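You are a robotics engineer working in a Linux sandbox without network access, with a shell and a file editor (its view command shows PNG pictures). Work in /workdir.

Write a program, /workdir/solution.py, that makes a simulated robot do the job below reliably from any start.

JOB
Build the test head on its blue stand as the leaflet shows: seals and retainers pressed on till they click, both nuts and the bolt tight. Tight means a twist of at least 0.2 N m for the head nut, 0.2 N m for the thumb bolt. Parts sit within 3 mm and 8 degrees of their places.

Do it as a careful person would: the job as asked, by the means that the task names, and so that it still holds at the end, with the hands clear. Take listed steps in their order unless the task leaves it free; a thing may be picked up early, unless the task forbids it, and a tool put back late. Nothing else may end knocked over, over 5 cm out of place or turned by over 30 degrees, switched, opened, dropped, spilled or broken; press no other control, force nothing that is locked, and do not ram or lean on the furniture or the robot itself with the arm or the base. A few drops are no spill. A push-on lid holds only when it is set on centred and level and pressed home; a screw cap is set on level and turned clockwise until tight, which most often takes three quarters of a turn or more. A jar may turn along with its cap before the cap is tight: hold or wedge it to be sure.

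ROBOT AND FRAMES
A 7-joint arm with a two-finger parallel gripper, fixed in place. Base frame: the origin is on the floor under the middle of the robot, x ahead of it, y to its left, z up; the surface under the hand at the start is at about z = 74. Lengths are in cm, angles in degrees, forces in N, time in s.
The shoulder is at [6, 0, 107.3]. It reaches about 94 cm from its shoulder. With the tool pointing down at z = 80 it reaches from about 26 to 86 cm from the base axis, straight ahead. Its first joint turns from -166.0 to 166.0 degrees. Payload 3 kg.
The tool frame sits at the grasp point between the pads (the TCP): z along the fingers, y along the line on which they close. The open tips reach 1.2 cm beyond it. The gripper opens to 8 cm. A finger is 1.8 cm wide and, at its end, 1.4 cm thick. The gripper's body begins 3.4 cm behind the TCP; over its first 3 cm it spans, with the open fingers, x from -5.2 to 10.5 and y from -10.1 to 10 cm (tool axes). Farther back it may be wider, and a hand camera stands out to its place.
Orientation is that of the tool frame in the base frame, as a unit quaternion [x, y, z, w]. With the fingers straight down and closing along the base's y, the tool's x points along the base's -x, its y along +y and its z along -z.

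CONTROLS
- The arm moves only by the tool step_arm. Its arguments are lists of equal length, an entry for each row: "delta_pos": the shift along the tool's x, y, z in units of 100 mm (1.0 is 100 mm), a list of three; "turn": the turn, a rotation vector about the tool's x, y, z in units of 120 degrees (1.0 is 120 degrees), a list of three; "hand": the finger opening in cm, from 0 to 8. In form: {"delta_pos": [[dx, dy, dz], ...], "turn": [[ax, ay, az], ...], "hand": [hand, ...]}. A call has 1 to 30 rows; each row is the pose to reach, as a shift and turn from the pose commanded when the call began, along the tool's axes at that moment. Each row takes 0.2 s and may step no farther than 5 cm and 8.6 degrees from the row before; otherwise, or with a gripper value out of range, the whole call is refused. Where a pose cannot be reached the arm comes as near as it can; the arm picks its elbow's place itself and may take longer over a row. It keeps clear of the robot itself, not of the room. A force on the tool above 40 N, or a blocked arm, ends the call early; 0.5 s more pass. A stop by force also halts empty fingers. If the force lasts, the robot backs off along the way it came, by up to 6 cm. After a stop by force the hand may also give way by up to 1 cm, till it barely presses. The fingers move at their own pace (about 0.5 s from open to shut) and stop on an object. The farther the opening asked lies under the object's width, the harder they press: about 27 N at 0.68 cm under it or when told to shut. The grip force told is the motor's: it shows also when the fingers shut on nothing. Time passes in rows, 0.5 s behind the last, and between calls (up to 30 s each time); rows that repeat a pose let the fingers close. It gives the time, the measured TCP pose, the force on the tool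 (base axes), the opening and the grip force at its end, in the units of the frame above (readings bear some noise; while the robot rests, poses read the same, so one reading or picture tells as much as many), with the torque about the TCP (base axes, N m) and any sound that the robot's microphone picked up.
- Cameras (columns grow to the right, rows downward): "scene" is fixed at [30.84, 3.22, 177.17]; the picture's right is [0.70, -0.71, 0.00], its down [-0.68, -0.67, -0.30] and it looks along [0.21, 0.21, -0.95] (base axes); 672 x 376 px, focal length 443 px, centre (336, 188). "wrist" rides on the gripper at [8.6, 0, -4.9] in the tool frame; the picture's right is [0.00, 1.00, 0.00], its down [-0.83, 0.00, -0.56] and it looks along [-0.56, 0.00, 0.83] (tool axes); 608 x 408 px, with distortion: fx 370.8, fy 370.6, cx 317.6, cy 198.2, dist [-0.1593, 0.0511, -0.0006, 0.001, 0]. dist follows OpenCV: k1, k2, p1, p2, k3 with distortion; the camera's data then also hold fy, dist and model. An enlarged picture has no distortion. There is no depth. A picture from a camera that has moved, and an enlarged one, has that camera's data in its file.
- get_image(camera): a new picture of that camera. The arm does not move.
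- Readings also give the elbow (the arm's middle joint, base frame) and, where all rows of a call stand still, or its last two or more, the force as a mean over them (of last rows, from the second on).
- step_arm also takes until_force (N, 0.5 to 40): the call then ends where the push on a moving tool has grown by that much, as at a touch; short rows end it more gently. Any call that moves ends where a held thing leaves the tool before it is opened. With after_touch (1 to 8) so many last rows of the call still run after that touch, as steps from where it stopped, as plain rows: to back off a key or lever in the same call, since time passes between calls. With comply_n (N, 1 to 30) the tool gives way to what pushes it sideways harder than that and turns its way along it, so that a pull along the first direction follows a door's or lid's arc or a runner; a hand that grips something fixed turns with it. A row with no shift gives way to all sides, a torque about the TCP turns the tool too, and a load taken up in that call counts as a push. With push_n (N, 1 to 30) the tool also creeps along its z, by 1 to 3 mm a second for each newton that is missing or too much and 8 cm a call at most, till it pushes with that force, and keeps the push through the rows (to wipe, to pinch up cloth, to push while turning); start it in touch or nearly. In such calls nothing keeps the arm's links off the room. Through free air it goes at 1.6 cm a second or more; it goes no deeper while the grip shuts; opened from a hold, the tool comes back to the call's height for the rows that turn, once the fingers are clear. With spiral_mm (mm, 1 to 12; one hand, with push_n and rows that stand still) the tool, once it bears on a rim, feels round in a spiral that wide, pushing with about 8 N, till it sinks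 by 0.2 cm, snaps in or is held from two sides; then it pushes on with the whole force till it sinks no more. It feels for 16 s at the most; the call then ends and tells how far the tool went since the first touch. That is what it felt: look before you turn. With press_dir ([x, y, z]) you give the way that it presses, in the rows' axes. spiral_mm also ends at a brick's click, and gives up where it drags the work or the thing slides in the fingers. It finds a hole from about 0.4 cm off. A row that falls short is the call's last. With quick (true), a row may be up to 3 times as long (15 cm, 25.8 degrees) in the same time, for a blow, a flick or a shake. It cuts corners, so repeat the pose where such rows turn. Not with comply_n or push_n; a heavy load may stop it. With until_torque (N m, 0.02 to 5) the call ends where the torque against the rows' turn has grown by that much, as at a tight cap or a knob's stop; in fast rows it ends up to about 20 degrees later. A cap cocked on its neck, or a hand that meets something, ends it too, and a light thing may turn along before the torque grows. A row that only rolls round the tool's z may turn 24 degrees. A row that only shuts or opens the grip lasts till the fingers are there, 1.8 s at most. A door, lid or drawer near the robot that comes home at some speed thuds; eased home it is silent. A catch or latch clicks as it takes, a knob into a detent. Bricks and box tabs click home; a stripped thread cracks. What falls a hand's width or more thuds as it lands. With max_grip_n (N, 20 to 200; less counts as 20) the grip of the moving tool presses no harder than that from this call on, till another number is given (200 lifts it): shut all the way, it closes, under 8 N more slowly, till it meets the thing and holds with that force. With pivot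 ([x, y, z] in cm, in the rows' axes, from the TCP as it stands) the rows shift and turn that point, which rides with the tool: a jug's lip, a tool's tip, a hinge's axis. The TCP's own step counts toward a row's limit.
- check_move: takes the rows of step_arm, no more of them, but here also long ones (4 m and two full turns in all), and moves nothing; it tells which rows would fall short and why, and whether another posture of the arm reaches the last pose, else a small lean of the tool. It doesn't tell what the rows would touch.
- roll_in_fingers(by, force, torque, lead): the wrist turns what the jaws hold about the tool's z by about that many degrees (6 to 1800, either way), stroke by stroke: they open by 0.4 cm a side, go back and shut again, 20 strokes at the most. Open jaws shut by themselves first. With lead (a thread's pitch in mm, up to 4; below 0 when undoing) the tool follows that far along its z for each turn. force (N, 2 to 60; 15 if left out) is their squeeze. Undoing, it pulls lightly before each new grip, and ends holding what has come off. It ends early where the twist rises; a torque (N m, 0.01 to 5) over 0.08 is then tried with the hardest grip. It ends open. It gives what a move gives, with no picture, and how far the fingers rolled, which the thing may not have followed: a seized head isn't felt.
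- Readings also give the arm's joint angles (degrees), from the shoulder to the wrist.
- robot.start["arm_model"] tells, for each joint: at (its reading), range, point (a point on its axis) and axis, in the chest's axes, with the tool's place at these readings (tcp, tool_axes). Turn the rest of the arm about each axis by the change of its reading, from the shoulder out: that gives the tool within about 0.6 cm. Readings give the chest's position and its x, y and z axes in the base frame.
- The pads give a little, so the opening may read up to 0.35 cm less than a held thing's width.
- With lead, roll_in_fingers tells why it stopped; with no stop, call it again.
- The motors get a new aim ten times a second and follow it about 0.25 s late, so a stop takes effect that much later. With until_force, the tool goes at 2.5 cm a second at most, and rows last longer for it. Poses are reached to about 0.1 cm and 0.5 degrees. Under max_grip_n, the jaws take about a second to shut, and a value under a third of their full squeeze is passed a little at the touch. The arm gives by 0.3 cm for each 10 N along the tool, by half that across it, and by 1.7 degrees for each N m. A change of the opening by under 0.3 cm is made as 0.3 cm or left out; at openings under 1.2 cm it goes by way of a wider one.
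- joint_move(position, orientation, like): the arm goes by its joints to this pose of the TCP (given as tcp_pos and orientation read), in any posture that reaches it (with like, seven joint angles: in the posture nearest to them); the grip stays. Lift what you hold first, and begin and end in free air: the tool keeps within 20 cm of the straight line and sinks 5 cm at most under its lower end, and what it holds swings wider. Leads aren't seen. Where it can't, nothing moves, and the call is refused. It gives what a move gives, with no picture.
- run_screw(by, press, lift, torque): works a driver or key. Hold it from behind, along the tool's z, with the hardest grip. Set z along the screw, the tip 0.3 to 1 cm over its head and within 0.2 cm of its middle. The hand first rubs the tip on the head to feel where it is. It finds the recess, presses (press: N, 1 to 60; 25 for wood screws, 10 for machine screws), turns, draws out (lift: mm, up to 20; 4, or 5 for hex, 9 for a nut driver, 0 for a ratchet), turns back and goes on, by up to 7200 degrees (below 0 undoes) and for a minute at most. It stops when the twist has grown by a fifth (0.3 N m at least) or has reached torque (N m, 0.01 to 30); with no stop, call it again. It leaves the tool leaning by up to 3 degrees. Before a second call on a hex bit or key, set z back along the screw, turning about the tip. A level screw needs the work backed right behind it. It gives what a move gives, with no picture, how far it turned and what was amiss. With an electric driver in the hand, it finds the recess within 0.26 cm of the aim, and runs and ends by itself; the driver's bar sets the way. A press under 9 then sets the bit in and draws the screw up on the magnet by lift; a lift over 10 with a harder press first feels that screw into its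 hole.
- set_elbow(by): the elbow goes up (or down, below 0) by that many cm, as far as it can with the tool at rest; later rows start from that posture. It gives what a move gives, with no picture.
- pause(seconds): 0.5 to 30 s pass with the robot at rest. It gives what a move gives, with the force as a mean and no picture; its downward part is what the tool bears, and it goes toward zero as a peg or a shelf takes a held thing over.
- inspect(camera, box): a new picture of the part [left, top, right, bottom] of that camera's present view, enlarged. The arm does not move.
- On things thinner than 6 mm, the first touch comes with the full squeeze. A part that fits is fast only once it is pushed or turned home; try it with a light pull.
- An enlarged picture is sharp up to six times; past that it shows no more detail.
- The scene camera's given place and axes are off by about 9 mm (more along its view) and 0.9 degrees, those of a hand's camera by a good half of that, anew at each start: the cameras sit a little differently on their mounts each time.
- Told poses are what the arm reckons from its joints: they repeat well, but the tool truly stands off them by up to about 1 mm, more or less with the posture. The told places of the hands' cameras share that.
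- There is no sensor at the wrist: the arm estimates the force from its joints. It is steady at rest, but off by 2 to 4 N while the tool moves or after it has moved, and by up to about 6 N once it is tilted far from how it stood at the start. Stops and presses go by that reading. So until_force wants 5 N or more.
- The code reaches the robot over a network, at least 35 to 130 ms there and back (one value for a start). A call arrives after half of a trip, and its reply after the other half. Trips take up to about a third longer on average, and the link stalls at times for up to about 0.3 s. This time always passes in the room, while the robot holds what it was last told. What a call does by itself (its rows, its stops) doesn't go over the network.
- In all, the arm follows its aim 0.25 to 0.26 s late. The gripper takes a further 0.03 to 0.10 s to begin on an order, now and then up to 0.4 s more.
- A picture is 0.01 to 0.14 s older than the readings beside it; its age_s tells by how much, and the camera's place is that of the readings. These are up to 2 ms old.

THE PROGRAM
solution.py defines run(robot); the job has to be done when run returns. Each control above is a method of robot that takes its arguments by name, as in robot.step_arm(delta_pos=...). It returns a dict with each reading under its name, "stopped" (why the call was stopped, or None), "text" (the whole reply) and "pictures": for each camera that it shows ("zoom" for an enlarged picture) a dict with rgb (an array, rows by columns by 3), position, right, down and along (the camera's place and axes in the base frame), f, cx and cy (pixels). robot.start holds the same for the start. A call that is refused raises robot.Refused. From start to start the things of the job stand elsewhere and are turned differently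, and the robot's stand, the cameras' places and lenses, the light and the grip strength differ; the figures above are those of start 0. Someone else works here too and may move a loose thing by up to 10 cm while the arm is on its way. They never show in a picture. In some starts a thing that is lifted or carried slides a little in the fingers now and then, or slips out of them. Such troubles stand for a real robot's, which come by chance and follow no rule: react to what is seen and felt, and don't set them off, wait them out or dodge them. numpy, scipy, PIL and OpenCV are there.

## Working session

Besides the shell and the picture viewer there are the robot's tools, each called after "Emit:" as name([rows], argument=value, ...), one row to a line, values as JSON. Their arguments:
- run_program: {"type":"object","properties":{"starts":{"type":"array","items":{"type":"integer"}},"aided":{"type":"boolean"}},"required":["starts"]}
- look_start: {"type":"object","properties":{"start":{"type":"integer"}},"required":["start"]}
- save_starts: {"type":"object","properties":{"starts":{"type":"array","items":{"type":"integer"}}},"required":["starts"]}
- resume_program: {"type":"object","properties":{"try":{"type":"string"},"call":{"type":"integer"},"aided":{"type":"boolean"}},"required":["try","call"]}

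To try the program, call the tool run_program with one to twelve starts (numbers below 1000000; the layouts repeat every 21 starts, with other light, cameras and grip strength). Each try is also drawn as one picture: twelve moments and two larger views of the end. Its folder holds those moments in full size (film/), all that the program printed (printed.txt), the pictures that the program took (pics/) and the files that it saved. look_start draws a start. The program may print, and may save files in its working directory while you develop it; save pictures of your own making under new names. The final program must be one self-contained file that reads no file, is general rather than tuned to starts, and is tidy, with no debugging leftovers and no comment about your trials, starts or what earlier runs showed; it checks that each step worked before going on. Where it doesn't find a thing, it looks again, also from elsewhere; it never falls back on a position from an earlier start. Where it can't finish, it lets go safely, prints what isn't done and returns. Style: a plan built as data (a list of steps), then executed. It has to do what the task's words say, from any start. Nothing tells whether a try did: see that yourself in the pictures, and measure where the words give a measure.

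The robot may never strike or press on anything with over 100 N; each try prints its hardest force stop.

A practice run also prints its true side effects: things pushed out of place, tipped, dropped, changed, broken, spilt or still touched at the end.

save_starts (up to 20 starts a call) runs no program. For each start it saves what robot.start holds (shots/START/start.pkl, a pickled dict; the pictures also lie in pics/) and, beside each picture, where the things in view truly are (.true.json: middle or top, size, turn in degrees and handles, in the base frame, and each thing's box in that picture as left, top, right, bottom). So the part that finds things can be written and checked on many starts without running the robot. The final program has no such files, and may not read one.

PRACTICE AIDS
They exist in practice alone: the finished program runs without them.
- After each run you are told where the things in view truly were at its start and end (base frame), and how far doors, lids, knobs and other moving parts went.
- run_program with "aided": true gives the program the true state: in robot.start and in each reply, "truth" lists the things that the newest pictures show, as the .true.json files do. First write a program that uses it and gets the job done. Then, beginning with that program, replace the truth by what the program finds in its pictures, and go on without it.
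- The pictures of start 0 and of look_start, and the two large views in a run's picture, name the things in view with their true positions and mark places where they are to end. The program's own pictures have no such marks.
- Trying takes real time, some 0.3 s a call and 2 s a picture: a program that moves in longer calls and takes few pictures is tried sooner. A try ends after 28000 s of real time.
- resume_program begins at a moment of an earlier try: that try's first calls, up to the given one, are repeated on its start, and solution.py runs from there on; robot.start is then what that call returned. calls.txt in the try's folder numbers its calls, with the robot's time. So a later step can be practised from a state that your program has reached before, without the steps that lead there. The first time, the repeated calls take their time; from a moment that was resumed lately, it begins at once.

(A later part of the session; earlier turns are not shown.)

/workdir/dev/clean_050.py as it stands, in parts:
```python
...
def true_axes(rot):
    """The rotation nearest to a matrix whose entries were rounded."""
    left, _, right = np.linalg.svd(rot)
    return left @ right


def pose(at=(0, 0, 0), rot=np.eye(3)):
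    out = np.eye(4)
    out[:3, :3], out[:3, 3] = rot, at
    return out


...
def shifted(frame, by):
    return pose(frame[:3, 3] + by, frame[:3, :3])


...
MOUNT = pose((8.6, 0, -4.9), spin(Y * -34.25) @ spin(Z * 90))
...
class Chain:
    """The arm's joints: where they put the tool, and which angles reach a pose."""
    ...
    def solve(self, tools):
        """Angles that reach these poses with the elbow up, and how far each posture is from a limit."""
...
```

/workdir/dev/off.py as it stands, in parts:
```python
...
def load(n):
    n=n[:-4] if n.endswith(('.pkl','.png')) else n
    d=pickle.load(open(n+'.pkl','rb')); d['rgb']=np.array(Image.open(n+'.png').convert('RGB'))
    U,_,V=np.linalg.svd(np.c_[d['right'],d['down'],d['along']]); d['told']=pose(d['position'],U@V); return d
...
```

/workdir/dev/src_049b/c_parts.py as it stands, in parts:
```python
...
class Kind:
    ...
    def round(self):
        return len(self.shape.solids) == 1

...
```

Emit:
run_program(starts=[125,126,127,128,129,130,131,132,133,134,135,136])

```text
start 125: the program ran to its end; ended at 1475 s after 613 calls; force stops 0; side effects: none; picture: runs/050_start125/film.png
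truly, at the start (base frame, cm): bright intake valve middle [60.4, 34.7, 78.5], turned -86.0 degrees; black exhaust valve middle [52.1, 53.4, 78.5], turned -152.0 degrees; cylinder head middle [33.4, 32.7, 76.4], turned -73.0 degrees; spring seat middle [63.6, 18.1, 75.8], turned -65.0 degrees; valve spring middle [67.8, 37.5, 75.6], turned -89.0 degrees; lash cap middle [64.1, 11.6, 75.3], turned 104.0 degrees; spring seat middle [69.1, 20.7, 75.8], turned -65.0 degrees; valve spring middle [54.2, 38.2, 75.6], turned -128.0 degrees; lash cap middle [41.8, 25.8, 74.5], turned 77.0 degrees; rocker carrier middle [64.6, -7.5, 77.7], turned -82.0 degrees; stem seal middle [80.5, -15.3, 74.5], turned -90.0 degrees; spring retainer middle [77.1, 24.0, 75.3], turned 132.0 degrees; head nut middle [46.1, 47.0, 74.7], turned 20.0 degrees; stem seal middle [92.4, 4.7, 74.5], turned -17.0 degrees; spring retainer middle [86.8, 12.1, 75.3], turned 84.0 degrees; head nut middle [42.9, 39.9, 74.7], turned 50.0 degrees
truly, at the end (base frame, cm): cylinder head middle [51.6, 30.3, 80.0], turned -45.0 degrees; spring seat middle [49.5, 31.2, 81.5], turned -70.0 degrees; valve spring middle [52.5, 28.3, 83.2], turned -108.0 degrees; lash cap middle [49.6, 31.3, 86.2], turned 150.0 degrees; spring seat middle [52.5, 28.2, 81.5], turned -70.0 degrees; valve spring middle [49.5, 31.2, 83.2], turned -151.0 degrees; lash cap middle [52.5, 28.3, 86.2], turned 82.0 degrees; rocker carrier middle [52.4, 31.1, 84.9], turned -45.0 degrees; spring retainer middle [52.5, 28.2, 85.0], turned 95.0 degrees; head nut middle [46.9, 35.1, 80.3], turned -83.0 degrees; spring retainer middle [49.5, 31.2, 85.0], turned 108.0 degrees; head nut middle [56.3, 25.7, 80.3], turned 2.0 degrees; thumb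 bolt middle [52.8, 31.5, 85.4], turned 125.0 degrees; leaflet middle [67.4, 60.3, 87.3], turned -43.0 degrees; kitting board middle [74.7, 13.3, 76.9], turned -65.0 degrees
put intake spring retainer: it slipped in the fingers
put intake spring retainer: the fingers did not close on the spring retainer as meant
done

start 126: the program crashed; ended at 1218 s after 572 calls; force stops 4, the hardest at 79 N; side effects: th bolt is still touched; th bolt does not stay where it was left; picture: runs/050_start126/film.png
truly, at the start (base frame, cm): bright intake valve middle [48.2, 47.0, 78.5], turned -76.0 degrees; black exhaust valve middle [38.1, 31.9, 78.5], turned 86.0 degrees; cylinder head middle [29.8, 47.8, 76.4], turned -42.0 degrees; spring seat middle [59.3, 6.5, 75.8], turned -49.0 degrees; valve spring middle [67.7, 1.2, 76.4], turned 168.0 degrees; lash cap middle [81.8, 24.6, 74.5], turned 159.0 degrees; spring seat middle [63.9, 10.4, 75.8], turned -49.0 degrees; valve spring middle [83.4, 1.3, 76.4], turned 88.0 degrees; lash cap middle [64.8, 15.3, 75.3], turned 152.0 degrees; rocker carrier middle [54.4, 40.0, 77.7], turned -9.0 degrees; stem seal middle [57.1, -0.4, 74.5], turned 52.0 degrees; spring retainer middle [80.6, -4.2, 75.0], turned 41.0 degrees; head nut middle [42.3, 40.3, 74.7], turned 104.0 degrees; stem seal middle [57.6, -4.5, 74.5], turned -71.0 degrees; spring retainer middle [84.6, 28.5, 74.5], turned 60.0 degrees; head nut middle [45.9, 59.9, 74.7], turned 150.0 degrees
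truly, at the end (base frame, cm): cylinder head middle [51.6, 30.3, 80.0], turned -45.0 degrees; lash cap middle [52.4, 28.2, 86.2], turned 174.0 degrees; valve spring middle [52.4, 28.1, 83.2], turned 144.0 degrees; rocker carrier middle [53.7, 66.7, 75.7], turned -167.0 degrees; spring retainer middle [52.4, 28.2, 85.0], turned 146.0 degrees; head nut middle [56.3, 25.7, 80.3], turned 44.0 degrees; thumb bolt middle [40.5, 47.4, 95.4], turned 134.0 degrees; leaflet middle [74.1, 61.4, 87.3], turned -58.0 degrees
Traceback (most recent call last):
  File "solution.py", line 2436, in run
    execute(Job(robot))
    ~~~~~~~^^^^^^^^^^^^
  File "solution.py", line 2424, in execute
    action(job, place)
    ~~~~~~^^^^^^^^^^^^
  File "solution.py", line 2214, in put
    if self.lower(place, self.sight_in(place)):
                         ~~~~~~~~~~~~~^^^^^^^
  File "solution.py", line 2144, in sight_in
    score = sight.measure_bolt(part)
  File "solution.py", line 1691, in measure_bolt
    tip, eye, tip_score = seen(0, [Z * 0, Z * 1])
                          ~~~~^^^^^^^^^^^^^^^^^^^
  File "solution.py", line 1684, in seen
    start = view.seek(shape, [frame], 1.1, 0.03)[0].pose
            ~~~~~~~~~~~~~~~~~~~~~~~~~~~~~~~~~~~~^^^
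IndexError: list index out of range

start 127: the program ran to its end; ended at 1451 s after 605 calls; force stops 0; side effects: none; picture: runs/050_start127/film.png
truly, at the start (base frame, cm): bright intake valve middle [44.7, 63.7, 78.5], turned 25.0 degrees; black exhaust valve middle [63.0, 55.1, 78.5], turned -121.0 degrees; cylinder head middle [30.9, 50.6, 76.4], turned -58.0 degrees; spring seat middle [59.4, 22.6, 75.8], turned -45.0 degrees; valve spring middle [62.9, 38.1, 75.6], turned -50.0 degrees; lash cap middle [58.3, 51.7, 74.5], turned -12.0 degrees; spring seat middle [63.6, 26.9, 75.8], turned -45.0 degrees; valve spring middle [83.8, 10.3, 75.6], turned 45.0 degrees; lash cap middle [42.1, 44.3, 74.5], turned -59.0 degrees; rocker carrier middle [66.3, 48.2, 77.7], turned -92.0 degrees; stem seal middle [61.6, 7.8, 74.5], turned -27.0 degrees; spring retainer middle [87.8, 21.4, 75.3], turned -52.0 degrees; head nut middle [41.3, 32.2, 74.7], turned 44.0 degrees; stem seal middle [71.2, 23.1, 75.3], turned 7.0 degrees; spring retainer middle [67.3, 10.9, 75.3], turned 130.0 degrees; head nut middle [24.8, 77.4, 74.7], turned -121.0 degrees
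truly, at the end (base frame, cm): cylinder head middle [51.6, 44.5, 80.0], turned -45.0 degrees; spring seat middle [52.5, 42.4, 81.5], turned -51.0 degrees; valve spring middle [49.5, 45.4, 83.2], turned -94.0 degrees; lash cap middle [52.5, 42.5, 86.2], turned -161.0 degrees; spring seat middle [49.5, 45.4, 81.5], turned 9.0 degrees; valve spring middle [52.5, 42.4, 83.2], turned 122.0 degrees; lash cap middle [49.5, 45.4, 86.2], turned -67.0 degrees; rocker carrier middle [52.4, 45.3, 84.9], turned -44.0 degrees; spring retainer middle [52.5, 42.4, 85.0], turned 3.0 degrees; head nut middle [46.9, 49.2, 80.3], turned 116.0 degrees; spring retainer middle [49.5, 45.4, 85.0], turned 164.0 degrees; head nut middle [56.3, 39.9, 80.3], turned 124.0 degrees; thumb bolt middle [52.8, 45.7, 85.4], turned 113.0 degrees; leaflet middle [63.8, 74.8, 87.3], turned -42.0 degrees; kitting board middle [71.4, 21.9, 76.9], turned -45.0 degrees
done

start 128: the program ran to its end; ended at 1400 s after 607 calls; force stops 1, the hardest at 40 N; side effects: none; picture: runs/050_start128/film.png
truly, at the start (base frame, cm): bright intake valve middle [30.9, 31.6, 78.5], turned -138.0 degrees; black exhaust valve middle [46.5, 61.1, 78.5], turned 112.0 degrees; cylinder head middle [33.3, 45.2, 76.4], turned -17.0 degrees; spring seat middle [62.9, 4.9, 75.8], turned -45.0 degrees; valve spring middle [55.0, 7.1, 75.2], turned 51.0 degrees; lash cap middle [80.5, -19.1, 74.5], turned -86.0 degrees; spring seat middle [67.2, 9.2, 75.8], turned -45.0 degrees; valve spring middle [50.4, 15.9, 75.6], turned 33.0 degrees; lash cap middle [69.9, -11.9, 74.5], turned -81.0 degrees; rocker carrier middle [81.0, -3.8, 78.5], turned 8.0 degrees; stem seal middle [48.3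, 22.7, 74.5], turned 13.0 degrees; spring retainer middle [85.7, -15.5, 74.5], turned 73.0 degrees; head nut middle [22.8, 34.5, 74.7], turned -49.0 degrees; stem seal middle [74.2, 7.4, 75.3], turned 136.0 degrees; spring retainer middle [67.9, 22.5, 74.5], turned -29.0 degrees; head nut middle [56.7, 48.2, 74.7], turned 53.0 degrees
truly, at the end (base frame, cm): cylinder head middle [55.1, 26.8, 80.0], turned -45.0 degrees; spring seat middle [55.9, 24.6, 81.5], turned -31.0 degrees; valve spring middle [56.0, 24.7, 83.2], turned 69.0 degrees; lash cap middle [56.0, 24.7, 86.2], turned -51.0 degrees; spring seat middle [52.9, 27.6, 81.5], turned -31.0 degrees; valve spring middle [53.0, 27.6, 83.2], turned 25.0 degrees; lash cap middle [53.0, 27.7, 86.2], turned -35.0 degrees; rocker carrier middle [55.9, 27.6, 84.9], turned -45.0 degrees; spring retainer middle [56.0, 24.7, 85.0], turned 39.0 degrees; head nut middle [59.8, 22.2, 80.3], turned -157.0 degrees; spring retainer middle [53.0, 27.7, 85.0], turned 36.0 degrees; head nut middle [50.5, 31.5, 80.3], turned -33.0 degrees; thumb bolt middle [56.3, 28.0, 85.4], turned 141.0 degrees; leaflet middle [83.2, 47.8, 87.3], turned -41.0 degrees; kitting board middle [75.0, 4.2, 76.9], turned -45.0 degrees
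done

start 129: the program ran to its end; ended at 1426 s after 611 calls; force stops 1, the hardest at 41 N; side effects: none; picture: runs/050_start129/film.png
truly, at the start (base frame, cm): bright intake valve middle [46.4, 30.5, 78.5], turned 100.0 degrees; black exhaust valve middle [71.6, 2.0, 78.5], turned -20.0 degrees; cylinder head middle [49.9, 21.1, 76.4], turned -155.0 degrees; spring seat middle [48.0, -21.0, 75.8], turned -90.0 degrees; valve spring middle [63.3, -45.4, 75.2], turned 3.0 degrees; lash cap middle [77.3, 11.7, 74.5], turned 139.0 degrees; spring seat middle [54.0, -21.0, 75.8], turned -90.0 degrees; valve spring middle [52.2, -49.2, 75.6], turned 57.0 degrees; rocker carrier middle [79.5, -30.6, 77.7], turned 50.0 degrees; stem seal middle [49.8, -31.3, 75.3], turned 178.0 degrees; spring retainer middle [40.0, -14.2, 74.5], turned 42.0 degrees; head nut middle [64.0, 33.2, 74.7], turned 13.0 degrees; stem seal middle [68.4, -4.3, 74.5], turned 175.0 degrees; spring retainer middle [40.5, -34.7, 74.5], turned 39.0 degrees; head nut middle [43.1, 36.9, 74.7], turned 128.0 degrees; thumb bolt middle [45.8, -5.8, 74.9], turned -68.0 degrees
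truly, at the end (base frame, cm): cylinder head middle [58.0, -0.1, 80.0], turned -90.0 degrees; spring seat middle [57.1, 2.1, 81.5], turned -41.0 degrees; valve spring middle [57.1, -2.0, 83.2], turned -21.0 degrees; lash cap middle [57.1, -2.1, 86.2], turned 129.0 degrees; spring seat middle [57.1, -2.1, 81.5], turned -64.0 degrees; valve spring middle [57.1, 2.1, 83.2], turned 131.0 degrees; lash cap middle [57.1, 2.0, 86.2], turned -163.0 degrees; rocker carrier middle [59.1, -0.1, 84.9], turned -90.0 degrees; spring retainer middle [57.1, 2.0, 85.0], turned 71.0 degrees; head nut middle [58.0, -6.6, 80.3], turned 51.0 degrees; spring retainer middle [57.1, -2.1, 85.0], turned 116.0 degrees; head nut middle [58.0, 6.6, 80.3], turned 152.0 degrees; thumb bolt middle [59.7, -0.1, 85.4], turned 76.0 degrees; leaflet middle [90.5, 2.3, 87.3], turned -87.0 degrees; kitting board middle [56.0, -30.0, 76.9], turned -90.0 degrees
put intake nut: it slipped in the fingers
put exhaust spring seat: it slipped in the fingers
done

start 130: the program ran to its end; ended at 1347 s after 582 calls; force stops 1, the hardest at 40 N; side effects: none; picture: runs/050_start130/film.png
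truly, at the start (base frame, cm): bright intake valve middle [10.0, 53.3, 78.5], turned 107.0 degrees; black exhaust valve middle [54.0, 42.7, 78.5], turned 148.0 degrees; cylinder head middle [29.5, 35.4, 76.4], turned 125.0 degrees; spring seat middle [54.7, 12.3, 75.8], turned -46.0 degrees; valve spring middle [89.9, 18.4, 75.6], turned 43.0 degrees; lash cap middle [57.2, 46.2, 74.5], turned 126.0 degrees; spring seat middle [59.0, 16.5, 75.8], turned -46.0 degrees; valve spring middle [47.0, 18.8, 75.6], turned 19.0 degrees; lash cap middle [82.4, 7.7, 74.6], turned 44.0 degrees; rocker carrier middle [77.9, 24.5, 77.7], turned 74.0 degrees; stem seal middle [55.9, 22.5, 74.5], turned 132.0 degrees; spring retainer middle [66.5, -9.5, 74.5], turned 57.0 degrees; head nut middle [18.3, 57.8, 74.7], turned 6.0 degrees; stem seal middle [56.2, 2.1, 74.5], turned 114.0 degrees; spring retainer middle [78.6, 2.0, 74.5], turned -114.0 degrees; head nut middle [35.7, 53.4, 74.7], turned 77.0 degrees
truly, at the end (base frame, cm): cylinder head middle [48.1, 33.9, 80.0], turned -45.0 degrees; spring seat middle [45.9, 34.8, 81.5], turned -41.0 degrees; valve spring middle [49.0, 31.8, 83.2], turned 109.0 degrees; lash cap middle [46.0, 34.8, 86.2], turned 120.0 degrees; spring seat middle [49.0, 31.8, 81.5], turned -52.0 degrees; valve spring middle [46.0, 34.8, 83.2], turned 16.0 degrees; lash cap middle [48.9, 31.8, 86.2], turned 23.0 degrees; rocker carrier middle [48.9, 34.7, 84.9], turned -45.0 degrees; spring retainer middle [46.0, 34.8, 85.0], turned 111.0 degrees; head nut middle [43.4, 38.6, 80.3], turned 33.0 degrees; spring retainer middle [49.0, 31.8, 85.0], turned -81.0 degrees; head nut middle [52.8, 29.3, 80.3], turned -35.0 degrees; thumb bolt middle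 [49.3, 35.1, 85.4], turned 155.0 degrees; leaflet middle [74.6, 53.6, 87.3], turned -40.0 degrees; kitting board middle [66.7, 11.4, 76.9], turned -46.0 degrees
done

start 131: the program ran to its end; ended at 1363 s after 575 calls; force stops 0; side effects: none; picture: runs/050_start131/film.png
truly, at the start (base frame, cm): bright intake valve middle [45.6, 75.3, 78.5], turned -23.0 degrees; black exhaust valve middle [36.2, 33.5, 78.5], turned -125.0 degrees; cylinder head middle [28.0, 56.0, 76.4], turned 100.0 degrees; spring seat middle [59.4, 8.5, 75.8], turned -45.0 degrees; valve spring middle [82.1, 19.1, 75.6], turned 99.0 degrees; lash cap middle [94.2, 2.7, 74.5], turned 156.0 degrees; spring seat middle [63.6, 12.7, 75.8], turned -45.0 degrees; valve spring middle [74.8, 26.3, 75.6], turned -29.0 degrees; lash cap middle [77.9, 7.4, 75.3], turned 19.0 degrees; rocker carrier middle [83.2, -10.1, 77.7], turned 163.0 degrees; stem seal middle [53.4, 3.6, 74.5], turned -58.0 degrees; spring retainer middle [48.1, 11.7, 74.5], turned -155.0 degrees; head nut middle [48.0, 43.2, 74.7], turned -81.0 degrees; stem seal middle [71.9, 6.2, 75.3], turned 74.0 degrees; spring retainer middle [46.4, 20.4, 74.5], turned -2.0 degrees; head nut middle [42.5, 46.1, 74.7], turned 158.0 degrees
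truly, at the end (base frame, cm): cylinder head middle [51.7, 30.4, 80.0], turned -45.0 degrees; spring seat middle [49.5, 31.2, 81.5], turned -41.0 degrees; valve spring middle [52.6, 28.2, 83.2], turned 81.0 degrees; lash cap middle [49.6, 31.3, 86.2], turned 17.0 degrees; spring seat middle [52.5, 28.2, 81.5], turned -30.0 degrees; valve spring middle [49.6, 31.2, 83.2], turned -34.0 degrees; lash cap middle [52.6, 28.3, 86.2], turned 45.0 degrees; rocker carrier middle [52.5, 31.2, 84.9], turned -45.0 degrees; spring retainer middle [52.5, 28.3, 85.0], turned -170.0 degrees; head nut middle [56.3, 25.7, 80.3], turned 166.0 degrees; spring retainer middle [49.5, 31.3, 85.0], turned 2.0 degrees; head nut middle [46.9, 35.1, 80.3], turned 55.0 degrees; thumb bolt middle [52.9, 31.6, 85.4], turned 172.0 degrees; leaflet middle [83.2, 46.1, 87.3], turned -53.0 degrees; kitting board middle [71.4, 7.8, 76.9], turned -45.0 degrees
done

start 132: the program ran to its end; ended at 1372 s after 576 calls; force stops 0; side effects: none; picture: runs/050_start132/film.png
truly, at the start (base frame, cm): bright intake valve middle [33.4, 42.5, 78.5], turned -103.0 degrees; black exhaust valve middle [57.5, 38.3, 78.5], turned -153.0 degrees; cylinder head middle [27.2, 54.0, 76.4], turned 12.0 degrees; spring seat middle [59.4, 8.5, 75.8], turned -45.0 degrees; valve spring middle [57.7, 19.8, 75.6], turned -62.0 degrees; lash cap middle [43.7, 23.0, 74.5], turned 175.0 degrees; spring seat middle [63.6, 12.7, 75.8], turned -45.0 degrees; valve spring middle [84.3, 22.6, 75.6], turned 77.0 degrees; lash cap middle [38.8, 30.2, 74.5], turned -105.0 degrees; rocker carrier middle [81.6, 2.7, 78.5], turned -59.0 degrees; stem seal middle [65.6, -1.0, 75.3], turned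 61.0 degrees; spring retainer middle [64.3, 33.5, 74.5], turned 57.0 degrees; head nut middle [38.7, 38.2, 74.7], turned 95.0 degrees; stem seal middle [54.4, 2.4, 74.5], turned -72.0 degrees; spring retainer middle [90.0, 13.4, 74.5], turned 101.0 degrees; head nut middle [50.0, 42.7, 74.7], turned 58.0 degrees
truly, at the end (base frame, cm): cylinder head middle [51.7, 30.5, 80.0], turned -45.0 degrees; spring seat middle [49.5, 31.3, 81.5], turned -40.0 degrees; valve spring middle [49.6, 31.3, 83.2], turned -9.0 degrees; lash cap middle [52.5, 28.3, 86.2], turned 171.0 degrees; spring seat middle [52.5, 28.3, 81.5], turned -40.0 degrees; valve spring middle [52.5, 28.3, 83.2], turned 70.0 degrees; lash cap middle [49.6, 31.3, 86.2], turned -134.0 degrees; rocker carrier middle [52.4, 31.3, 84.9], turned -45.0 degrees; spring retainer middle [49.5, 31.3, 85.0], turned 104.0 degrees; head nut middle [46.9, 35.1, 80.3], turned 15.0 degrees; spring retainer middle [52.5, 28.3, 85.0], turned 166.0 degrees; head nut middle [56.3, 25.7, 80.3], turned -32.0 degrees; thumb bolt middle [52.9, 31.7, 85.4], turned -173.0 degrees; leaflet middle [73.5, 51.8, 87.3], turned -30.0 degrees; kitting board middle [71.4, 7.8, 76.9], turned -45.0 degrees
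put exhaust valve spring: it slipped in the fingers
done

start 133: the program ran to its end; ended at 1444 s after 634 calls; force stops 0; side effects: none; picture: runs/050_start133/film.png
truly, at the start (base frame, cm): bright intake valve middle [22.8, 54.8, 78.5], turned -129.0 degrees; black exhaust valve middle [37.8, 56.4, 78.5], turned 154.0 degrees; cylinder head middle [32.9, 81.0, 76.4], turned 137.0 degrees; spring seat middle [56.0, 16.9, 75.8], turned -45.0 degrees; valve spring middle [64.5, 48.0, 75.6], turned -59.0 degrees; lash cap middle [45.0, 33.4, 74.5], turned 133.0 degrees; spring seat middle [60.2, 21.2, 75.8], turned -45.0 degrees; valve spring middle [56.9, 6.5, 75.6], turned -36.0 degrees; lash cap middle [55.4, 51.8, 74.5], turned 147.0 degrees; rocker carrier middle [76.0, 16.7, 78.5], turned 157.0 degrees; stem seal middle [36.6, 28.8, 74.5], turned -32.0 degrees; spring retainer middle [54.2, 28.8, 74.5], turned -105.0 degrees; head nut middle [38.4, 38.7, 74.7], turned -143.0 degrees; stem seal middle [59.3, 2.7, 74.5], turned -87.0 degrees; spring retainer middle [73.3, 36.6, 74.5], turned -178.0 degrees; head nut middle [48.9, 62.7, 74.7], turned -27.0 degrees
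truly, at the end (base frame, cm): cylinder head middle [48.1, 41.0, 80.0], turned -45.0 degrees; spring seat middle [46.0, 41.8, 81.5], turned 9.0 degrees; valve spring middle [48.9, 38.9, 83.2], turned -97.0 degrees; lash cap middle [46.0, 41.9, 86.2], turned 129.0 degrees; spring seat middle [49.0, 38.9, 81.5], turned -51.0 degrees; valve spring middle [46.0, 41.8, 83.2], turned 33.0 degrees; lash cap middle [49.0, 39.0, 86.2], turned 116.0 degrees; rocker carrier middle [48.9, 41.9, 84.9], turned -45.0 degrees; spring retainer middle [46.0, 41.9, 85.0], turned -29.0 degrees; head nut middle [43.4, 45.7, 80.3], turned 134.0 degrees; spring retainer middle [49.0, 38.9, 85.0], turned 156.0 degrees; head nut middle [52.7, 36.4, 80.3], turned -125.0 degrees; thumb bolt middle [49.3, 42.2, 85.4], turned -166.0 degrees; leaflet middle [66.8, 66.6, 87.3], turned -43.0 degrees; kitting board middle [68.0, 16.3, 76.9], turned -45.0 degrees
put intake valve: it slipped in the fingers
put exhaust lash cap: it slipped in the fingers
done

start 134: the program ran to its end; ended at 1438 s after 631 calls; force stops 0; side effects: none; picture: runs/050_start134/film.png
truly, at the start (base frame, cm): bright intake valve middle [42.8, 50.7, 78.5], turned 72.0 degrees; black exhaust valve middle [13.3, 73.8, 78.5], turned -23.0 degrees; cylinder head middle [38.0, 28.4, 76.4], turned -44.0 degrees; spring seat middle [48.8, 19.1, 75.8], turned -45.0 degrees; valve spring middle [52.3, 32.3, 75.6], turned 69.0 degrees; lash cap middle [53.2, 40.6, 74.5], turned -25.0 degrees; spring seat middle [53.0, 23.3, 75.8], turned -45.0 degrees; valve spring middle [77.1, 5.2, 75.6], turned 65.0 degrees; lash cap middle [71.6, 1.0, 74.5], turned -30.0 degrees; rocker carrier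 middle [76.0, 37.5, 77.7], turned -98.0 degrees; spring retainer middle [68.1, 33.8, 74.5], turned -159.0 degrees; head nut middle [15.4, 47.9, 74.7], turned -83.0 degrees; stem seal middle [56.1, 1.2, 74.5], turned 101.0 degrees; spring retainer middle [53.9, 13.2, 75.3], turned 177.0 degrees; head nut middle [26.7, 60.7, 74.7], turned -99.0 degrees; thumb bolt middle [62.6, 41.7, 74.9], turned 119.0 degrees
truly, at the end (base frame, cm): cylinder head middle [41.0, 40.9, 80.0], turned -45.0 degrees; spring seat middle [41.9, 38.9, 81.5], turned 9.0 degrees; valve spring middle [39.0, 41.8, 83.2], turned 72.0 degrees; lash cap middle [41.9, 38.9, 86.2], turned -25.0 degrees; spring seat middle [38.9, 41.8, 81.5], turned 8.0 degrees; valve spring middle [41.9, 38.9, 83.2], turned -163.0 degrees; lash cap middle [39.0, 41.8, 86.2], turned 28.0 degrees; rocker carrier middle [41.9, 41.7, 84.9], turned -45.0 degrees; spring retainer middle [41.9, 38.8, 85.0], turned -147.0 degrees; head nut middle [45.7, 36.4, 80.3], turned 148.0 degrees; spring retainer middle [38.9, 41.8, 85.0], turned -148.0 degrees; head nut middle [36.3, 45.7, 80.3], turned -56.0 degrees; thumb bolt middle [42.3, 42.1, 85.4], turned 169.0 degrees; leaflet middle [57.9, 72.5, 87.3], turned -49.0 degrees; kitting board middle [60.8, 18.4, 76.9], turned -45.0 degrees
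put intake nut: it slipped in the fingers
put exhaust valve spring: it slipped in the fingers
put thumb bolt: it slipped in the fingers
done

start 135: the program ran to its end; ended at 1289 s after 535 calls; force stops 0; side effects: none; picture: runs/050_start135/film.png
truly, at the start (base frame, cm): bright intake valve middle [17.5, 41.1, 78.5], turned 57.0 degrees; black exhaust valve middle [12.7, 58.9, 78.5], turned -165.0 degrees; cylinder head middle [31.6, 58.0, 76.4], turned -53.0 degrees; spring seat middle [34.9, 26.9, 75.8], turned -45.0 degrees; valve spring middle [43.0, 9.3, 75.6], turned -149.0 degrees; lash cap middle [43.1, 54.2, 74.5], turned 164.0 degrees; spring seat middle [39.2, 31.1, 75.8], turned -45.0 degrees; valve spring middle [54.8, 1.4, 75.6], turned -2.0 degrees; lash cap middle [59.6, 11.5, 74.5], turned 98.0 degrees; rocker carrier middle [67.9, 18.1, 77.7], turned -139.0 degrees; stem seal middle [57.1, 23.8, 75.3], turned -57.0 degrees; spring retainer middle [15.5, 34.7, 74.5], turned 94.0 degrees; head nut middle [22.8, 74.4, 74.7], turned -160.0 degrees; stem seal middle [23.0, 29.1, 74.5], turned -139.0 degrees; spring retainer middle [67.0, 30.8, 74.5], turned -4.0 degrees; head nut middle [6.8, 60.6, 74.7], turned -34.0 degrees
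truly, at the end (base frame, cm): cylinder head middle [26.9, 48.1, 80.0], turned -45.0 degrees; spring seat middle [24.7, 48.9, 81.5], turned -4.0 degrees; valve spring middle [24.7, 49.0, 83.2], turned -84.0 degrees; lash cap middle [24.7, 49.0, 86.2], turned 179.0 degrees; spring seat middle [27.7, 45.9, 81.5], turned -15.0 degrees; valve spring middle [27.7, 46.0, 83.2], turned 88.0 degrees; lash cap middle [27.7, 46.0, 86.2], turned 142.0 degrees; rocker carrier middle [27.7, 48.9, 84.9], turned -45.0 degrees; spring retainer middle [24.8, 49.0, 85.0], turned 77.0 degrees; head nut middle [31.5, 43.4, 80.3], turned -114.0 degrees; spring retainer middle [27.7, 46.0, 85.0], turned 40.0 degrees; head nut middle [22.2, 52.8, 80.3], turned -9.0 degrees; thumb bolt middle [28.1, 49.3, 85.4], turned 143.0 degrees; leaflet middle [45.7, 74.8, 87.3], turned -50.0 degrees; kitting board middle [47.0, 26.2, 76.9], turned -45.0 degrees
done

start 136: the program ran to its end; ended at 1571 s after 661 calls; force stops 0; side effects: none; picture: runs/050_start136/film.png
truly, at the start (base frame, cm): bright intake valve middle [40.5, 58.7, 78.5], turned -162.0 degrees; black exhaust valve middle [19.9, 61.3, 78.5], turned -179.0 degrees; cylinder head middle [25.4, 42.3, 76.4], turned -69.0 degrees; spring seat middle [48.8, 19.1, 75.8], turned -45.0 degrees; valve spring middle [44.6, 12.4, 75.6], turned -116.0 degrees; lash cap middle [45.0, 48.4, 74.5], turned 67.0 degrees; spring seat middle [53.0, 23.3, 75.8], turned -45.0 degrees; valve spring middle [81.3, 35.0, 75.6], turned -8.0 degrees; lash cap middle [43.6, 52.2, 74.5], turned -143.0 degrees; rocker carrier middle [72.8, 37.8, 77.7], turned -57.0 degrees; spring retainer middle [70.6, 2.2, 74.5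], turned 95.0 degrees; head nut middle [26.6, 60.2, 74.7], turned -82.0 degrees; stem seal middle [77.7, 16.2, 74.7], turned -132.0 degrees; spring retainer middle [57.0, 16.1, 75.3], turned -157.0 degrees; head nut middle [46.5, 61.7, 74.7], turned 140.0 degrees; thumb bolt middle [64.5, 11.3, 75.7], turned 113.0 degrees
truly, at the end (base frame, cm): cylinder head middle [40.9, 41.0, 80.0], turned -45.0 degrees; spring seat middle [41.7, 38.8, 81.5], turned 7.0 degrees; valve spring middle [38.8, 41.9, 83.2], turned -67.0 degrees; lash cap middle [41.8, 38.9, 86.2], turned 31.0 degrees; spring seat middle [38.8, 41.8, 81.5], turned 0.0 degrees; valve spring middle [41.8, 38.9, 83.2], turned 122.0 degrees; lash cap middle [38.8, 41.9, 86.2], turned -116.0 degrees; rocker carrier middle [41.8, 41.8, 84.9], turned -45.0 degrees; spring retainer middle [41.8, 38.9, 85.0], turned 180.0 degrees; head nut middle [45.7, 36.4, 80.3], turned 167.0 degrees; spring retainer middle [38.8, 41.9, 85.0], turned -123.0 degrees; head nut middle [36.3, 45.7, 80.3], turned -171.0 degrees; thumb bolt middle [42.1, 42.2, 85.4], turned 166.0 degrees; leaflet middle [60.5, 68.9, 87.3], turned -48.0 degrees; kitting board middle [60.8, 18.4, 76.9], turned -45.0 degrees
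put cylinder head: it slipped in the fingers
put intake lash cap: it slipped in the fingers
done
```

```bash
cd /workdir && md5sum solution.py && ls runs/050_start126 && cat runs/050_start126/printed.txt | head -30 && grep -n -i "force\b\|stopp" runs/050_start126/calls.txt | head -20; tail -60 runs/050_start126/calls.txt | cut -c1-200; ls runs/050_start126/pics | tail -40
```

```text
da09e2f4f5eb6751351313ac8f6e6004  solution.py
calls.txt
film
film.png
pics
printed.txt
solution.py
Traceback (most recent call last):
  File "solution.py", line 2436, in run
    execute(Job(robot))
    ~~~~~~~^^^^^^^^^^^^
  File "solution.py", line 2424, in execute
    action(job, place)
    ~~~~~~^^^^^^^^^^^^
  File "solution.py", line 2214, in put
    if self.lower(place, self.sight_in(place)):
                         ~~~~~~~~~~~~~^^^^^^^
  File "solution.py", line 2144, in sight_in
    score = sight.measure_bolt(part)
  File "solution.py", line 1691, in measure_bolt
    tip, eye, tip_score = seen(0, [Z * 0, Z * 1])
                          ~~~~^^^^^^^^^^^^^^^^^^^
  File "solution.py", line 1684, in seen
    start = view.seek(shape, [frame], 1.1, 0.03)[0].pose
            ~~~~~~~~~~~~~~~~~~~~~~~~~~~~~~~~~~~~^^^
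IndexError: list index out of range
513 1134.0 s step_arm
514 1135.5 s step_arm
515 1135.6 s inspect
516 1138.0 s step_arm
517 1138.0 s inspect
518 1138.1 s inspect
519 1141.6 s step_arm
520 1141.6 s inspect
521 1143.4 s step_arm
522 1143.4 s inspect
523 1145.1 s step_arm
524 1146.7 s step_arm
525 1147.7 s step_arm
526 1149.4 s step_arm
527 1153.3 s step_arm
528 1154.2 s step_arm
529 1156.0 s step_arm
530 1157.0 s step_arm
531 1158.1 s step_arm
532 1159.1 s step_arm
533 1160.6 s step_arm
534 1162.8 s step_arm
535 1162.9 s inspect
536 1162.9 s inspect
537 1165.4 s step_arm
538 1165.4 s inspect
539 1166.7 s step_arm
540 1168.5 s step_arm
541 1169.4 s step_arm
542 1170.8 s step_arm
543 1176.3 s step_arm
544 1176.4 s inspect
545 1177.4 s step_arm
546 1179.9 s step_arm
547 1180.9 s step_arm
548 1182.4 s step_arm
549 1182.5 s inspect
550 1185.2 s step_arm
551 1185.2 s inspect
552 1185.3 s inspect
553 1185.6 s inspect
554 1186.1 s inspect
555 1190.9 s step_arm
556 1191.0 s inspect
557 1193.1 s step_arm
558 1194.7 s step_arm
559 1195.6 s step_arm
560 1197.4 s step_arm
561 1204.3 s step_arm
562 1204.4 s inspect
563 1204.4 s inspect
564 1206.5 s step_arm
565 1206.6 s inspect
566 1207.4 s step_arm
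567 1208.9 s step_arm
568 1210.5 s step_arm
569 1212.7 s step_arm
570 1214.8 s step_arm
571 1216.2 s inspect
572 1218.5 s inspect
568_zoom.json
568_zoom.png
570_zoom.json
570_zoom.png
571_zoom.json
571_zoom.png
573_zoom.json
573_zoom.png
575_zoom.json
575_zoom.png
589_zoom.json
589_zoom.png
590_zoom.json
590_zoom.png
592_zoom.json
592_zoom.png
598_zoom.json
598_zoom.png
603_zoom.json
603_zoom.png
605_zoom.json
605_zoom.png
606_zoom.json
606_zoom.png
607_zoom.json
607_zoom.png
608_zoom.json
608_zoom.png
610_zoom.json
610_zoom.png
616_zoom.json
616_zoom.png
617_zoom.json
617_zoom.png
619_zoom.json
619_zoom.png
626_zoom.json
626_zoom.png
627_zoom.json
627_zoom.png
```

View /workdir/runs/050_start126/film.png

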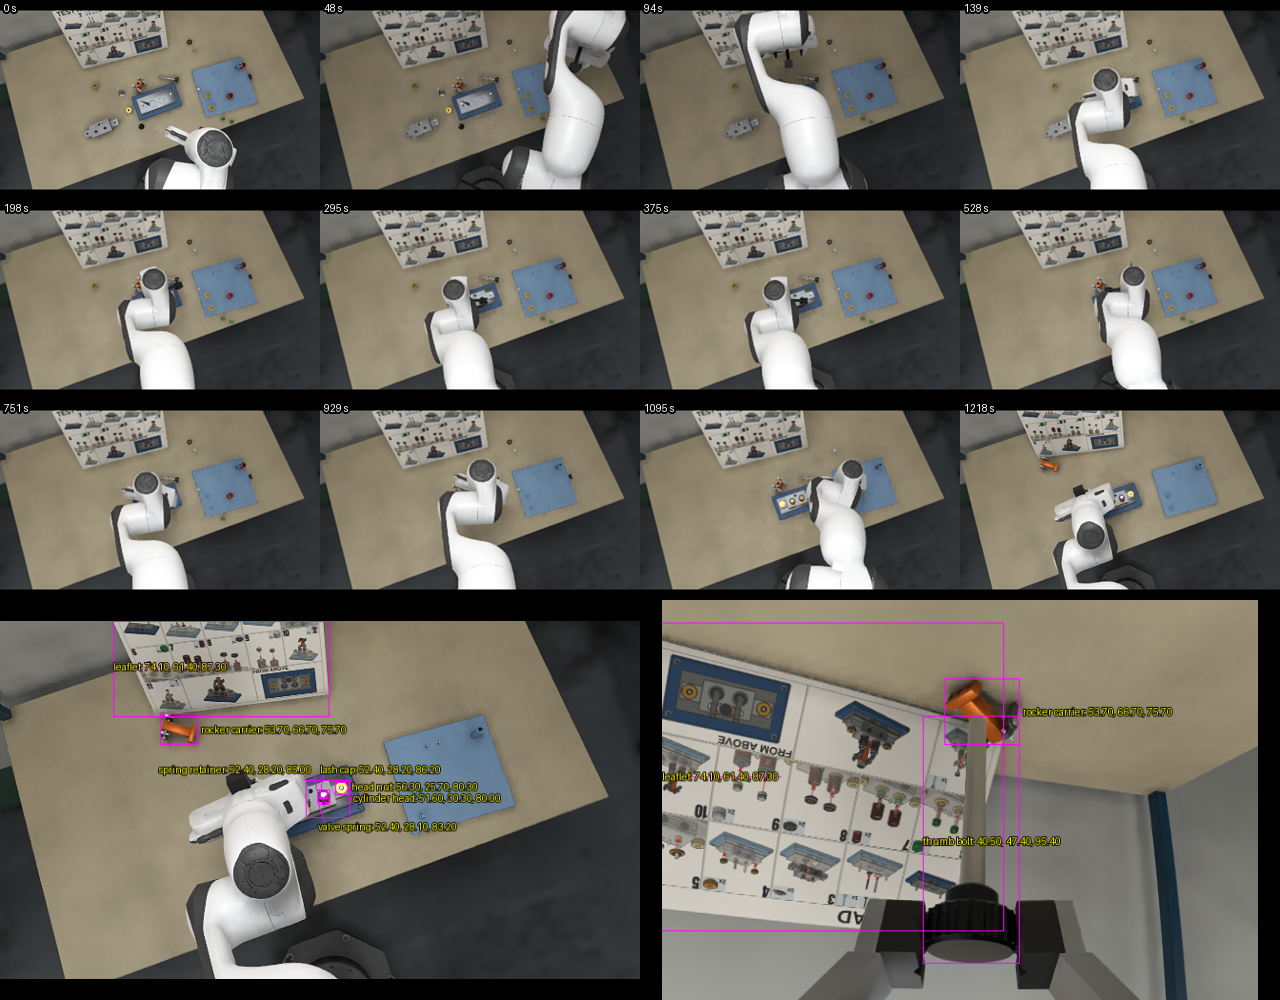

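```bash
cd /workdir && cat dev/sheet.py; python3 - <<'EOF'
import json,glob,numpy as np
for n in (592,598,603,605,610,616,617,619,626,627):
    j=json.load(open(f'runs/050_start126/pics/{n}_zoom.json'))
    print(n,{k:(np.round(v,2).tolist() if isinstance(v,(list,float)) else v) for k,v in j.items() if k in('position','along','right','f','time')})
print(j.keys())
EOF
head -5 runs/050_start126/calls.txt; ls runs/050_start126/film; python3 dev/sheet.py 050_start126 598 603 610 616 617 619 626 627
```

```text
import sys,glob
from PIL import Image,ImageDraw
run=sys.argv[1]; ns=sys.argv[2:]
R=sorted(glob.glob(f'/workdir/runs/{run}*'))[-1]
W=456;H=306;cols=3
im=Image.new('RGB',(W*min(cols,len(ns)),H*((len(ns)+cols-1)//cols)))
for k,n in enumerate(ns):
    f=glob.glob(f'{R}/{int(n):03d}_*.png')[0]
    p=Image.open(f).convert('RGB').resize((W,H),Image.LANCZOS); ImageDraw.Draw(p).text((3,3),f.split('/')[-1],fill=(255,255,0))
    im.paste(p,(W*(k%cols),H*(k//cols)))
im.save('/tmp/sheet.png')
592 {'position': [34.14, 44.53, 90.94], 'right': [-0.78, 0.62, -0.0], 'along': [0.35, 0.44, -0.83], 'f': 609.0}
598 {'position': [46.66, 37.46, 95.6], 'right': [0.71, 0.7, 0.0], 'along': [0.4, -0.39, -0.83], 'f': 456.0}
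603 {'position': [46.72, 37.44, 97.04], 'right': [0.71, 0.7, 0.01], 'along': [0.39, -0.39, -0.83], 'f': 428.1}
605 {'position': [58.15, 41.44, 98.83], 'right': [0.9, 0.44, 0.01], 'along': [0.25, -0.51, -0.83], 'f': 325.8}
610 {'position': [65.27, 23.84, 89.29], 'right': [0.97, 0.25, -0.0], 'along': [-0.06, 0.23, -0.97], 'f': 516.5}
616 {'position': [43.82, 25.47, 101.69], 'right': [-0.56, 0.83, 0.0], 'along': [0.78, 0.53, -0.33], 'f': 864.0}
617 {'position': [43.83, 25.45, 101.69], 'right': [-0.56, 0.83, 0.0], 'along': [0.78, 0.53, -0.33], 'f': 1422.4}
619 {'position': [43.74, 25.36, 98.68], 'right': [-0.57, 0.82, -0.01], 'along': [0.78, 0.53, -0.34], 'f': 1315.0}
626 {'position': [40.01, 30.6, 99.39], 'right': [-0.71, 0.71, -0.02], 'along': [0.67, 0.66, -0.35], 'f': 873.0}
627 {'position': [33.75, 36.91, 99.14], 'right': [-0.84, 0.54, -0.05], 'along': [0.52, 0.78, -0.36], 'f': 1347.4}
dict_keys(['position', 'right', 'down', 'along', 'f', 'cx', 'cy', 'age_s'])
1 2.2 s step_arm
2 2.2 s inspect
3 4.7 s step_arm
4 4.7 s inspect
5 7.1 s step_arm
00_0s.png
01_48s.png
02_94s.png
03_139s.png
04_198s.png
05_295s.png
06_375s.png
07_528s.png
08_751s.png
09_929s.png
10_1095s.png
11_1218s.pngTraceback (most recent call last):
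  File "/workdir/dev/sheet.py", line 8, in <module>
    f=glob.glob(f'{R}/{int(n):03d}_*.png')[0]
      ~~~~~~~~~~~~~~~~~~~~~~~~~~~~~~~~~~~~^^^
IndexError: list index out of range
```

View /tmp/sheet.png

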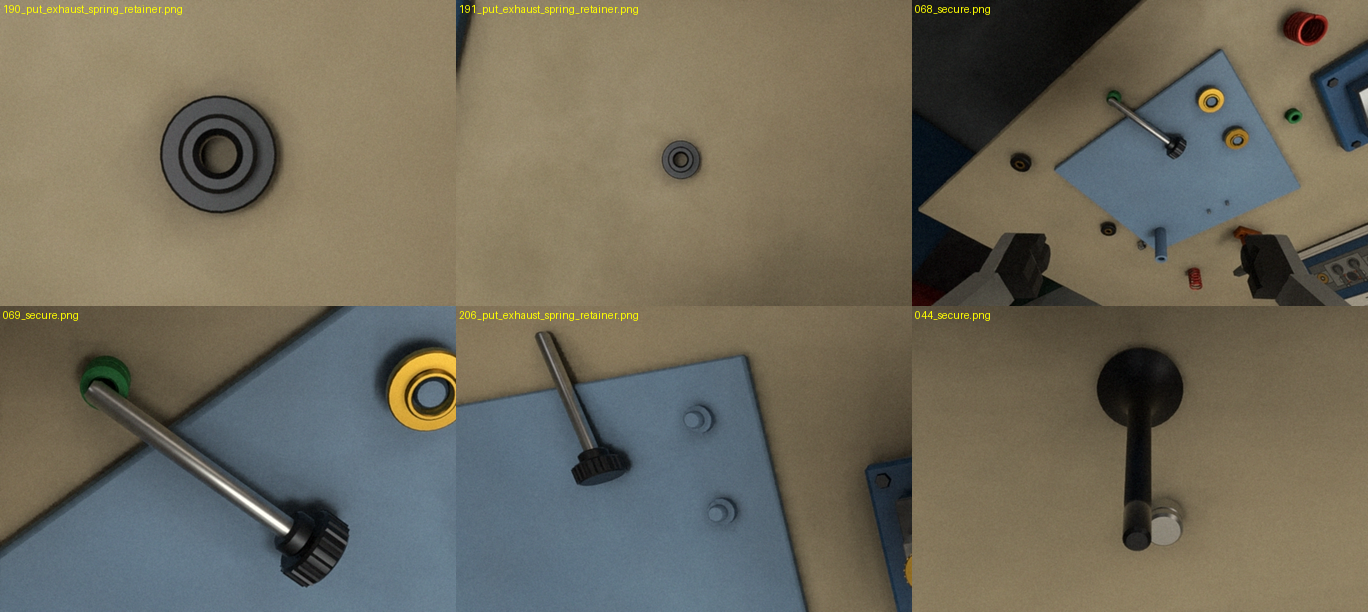

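```bash
cd /workdir && sed -i "s|f=glob.glob(f'{R}/{int(n):03d}_\*.png')\[0\]|f=(glob.glob(f'{R}/{int(n):03d}_*.png')+glob.glob(f'{R}/pics/{int(n):03d}_*.png'))[0]|" dev/sheet.py && python3 dev/sheet.py 050_start126 603 605 606 610 616 617 619 626 627 && echo ok
```

```text
ok
```

View /tmp/sheet.png

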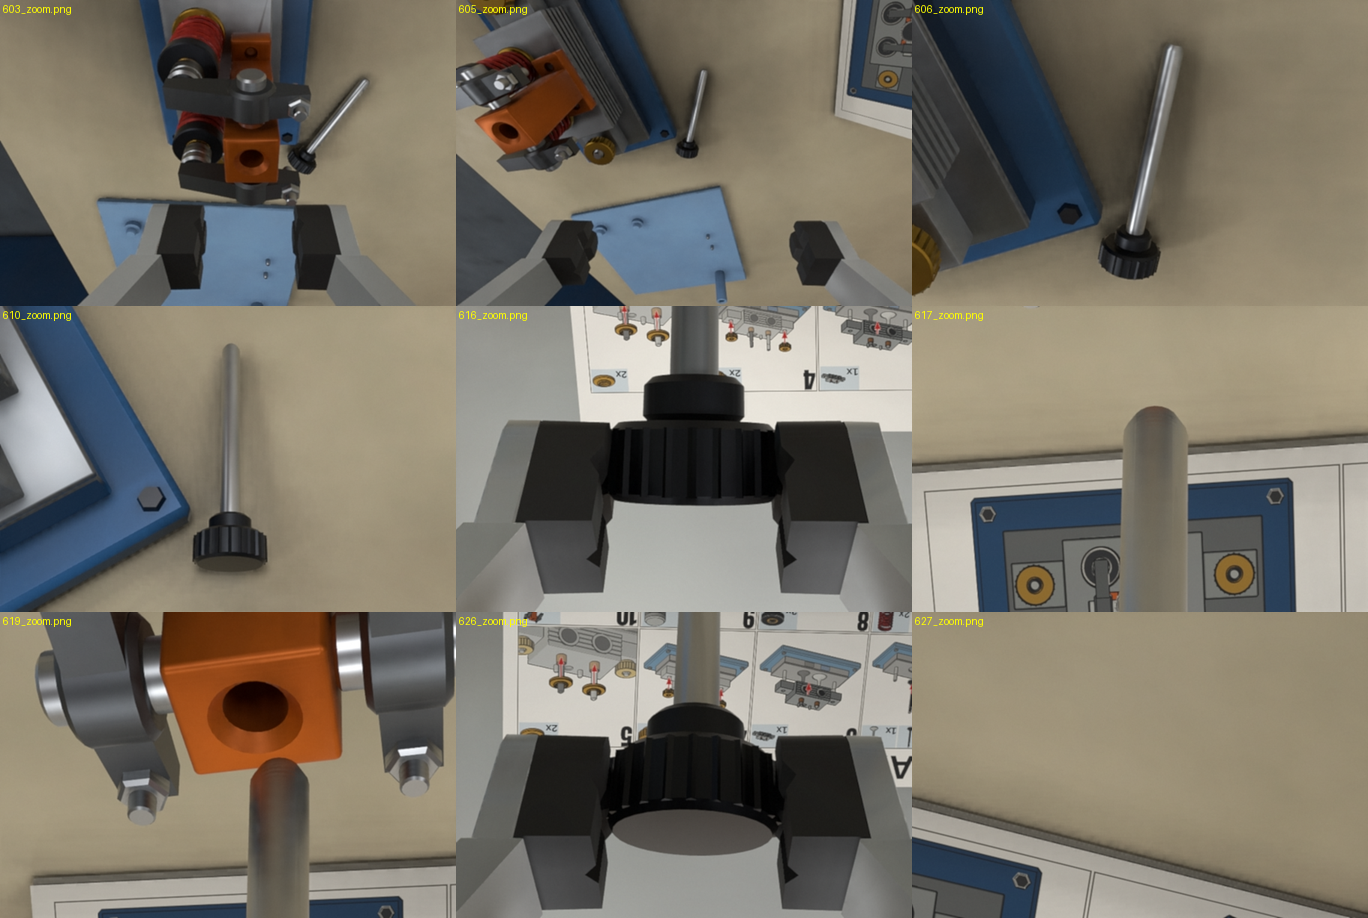

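```bash
cd /workdir && ls shots | head -30; cat > /tmp/p1.py <<'EOF'
import json,pickle,glob,numpy as np,sys
sys.path.insert(0,'/workdir/dev')
exec(open('/workdir/dev/clean_050.py').read())
np.set_printoptions(precision=1,suppress=True,linewidth=160)
st=pickle.load(open(sorted(glob.glob('shots/*/start.pkl'))[0],'rb'))
ch=Chain(st); print(ch.low,ch.high)
for n in (605,610,616,619,626,627):
    p=json.load(open(f'runs/050_start126/pics/{n}_zoom.json'))
    t=pose(p['position'],true_axes(np.c_[p['right'],p['down'],p['along']]))@inv(MOUNT)
    print(n,t[:3,3],'z',np.round(t[:3,2]*10,1),'x',np.round(t[:3,0]*10,1),*ch.solve([t]))
    if n==619:
        for d in (2,4,8): print('  down',d,*ch.solve([shifted(t,-Z*d)]))
EOF
OMP_NUM_THREADS=1 python3 /tmp/p1.py
```

```text
0
1
10
103
11
12
13
14
15
16
17
18
19
2
3
4
5
6
7
8
9
[-160.  -95. -160.   10. -160.  -29. -205.] [160.  95. 160. 170. 160. 175. 115.]
605 [61.9 33.7 93.9] z [  0.1   0.  -10. ] x [-4.4  9.  -0. ] [[ 31.1  25.9   0.  102.7  -0.1  51.1  95.4]] [19.6]
610 [65.8 21.8 79.6] z [-1.9  7.2 -6.7] x [-1.7  6.5  7.4] [[ 9.6 44.3  0.  99.1 58.7 60.  43.4]] [48.]
616 [ 51.9  31.  102.8] z [ 4.9  3.4 -8.1] x [-6.7 -4.5 -5.9] [[ 34.4  -4.2   0.  146.1   2.3   1.8  -2.2]] [3.7]
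619 [51.8 31.  99.8] z [ 4.9  3.3 -8.1] x [-6.6 -4.6 -5.9] [[ 33.5  -0.3   0.  147.1  -3.3  -2.8   2.1]] [2.7]
  down 2 [[ 31.5   2.7   0.  147.1 -12.9  -6.    9.9]] [-6.9]
  down 4 [[ 35.3   5.7   0.  147.4   5.6  -9.3  -5.4]] [0.4]
  down 8 [[ 34.5  12.3   0.  147.1   1.7 -15.5  -2.1]] [4.3]
626 [ 47.   37.6 100.4] z [ 4.2  4.  -8.2] x [-5.7 -5.8 -5.8] [[ 43.7  -0.8   0.  146.    7.2  -0.6  -8.8]] [-1.2]
627 [ 39.   45.2 100. ] z [ 3.4  4.6 -8.2] x [-4.2 -7.1 -5.7] [[ 53.2   0.2   0.  145.   -4.5   0.   -0.7]] [1.5]
```

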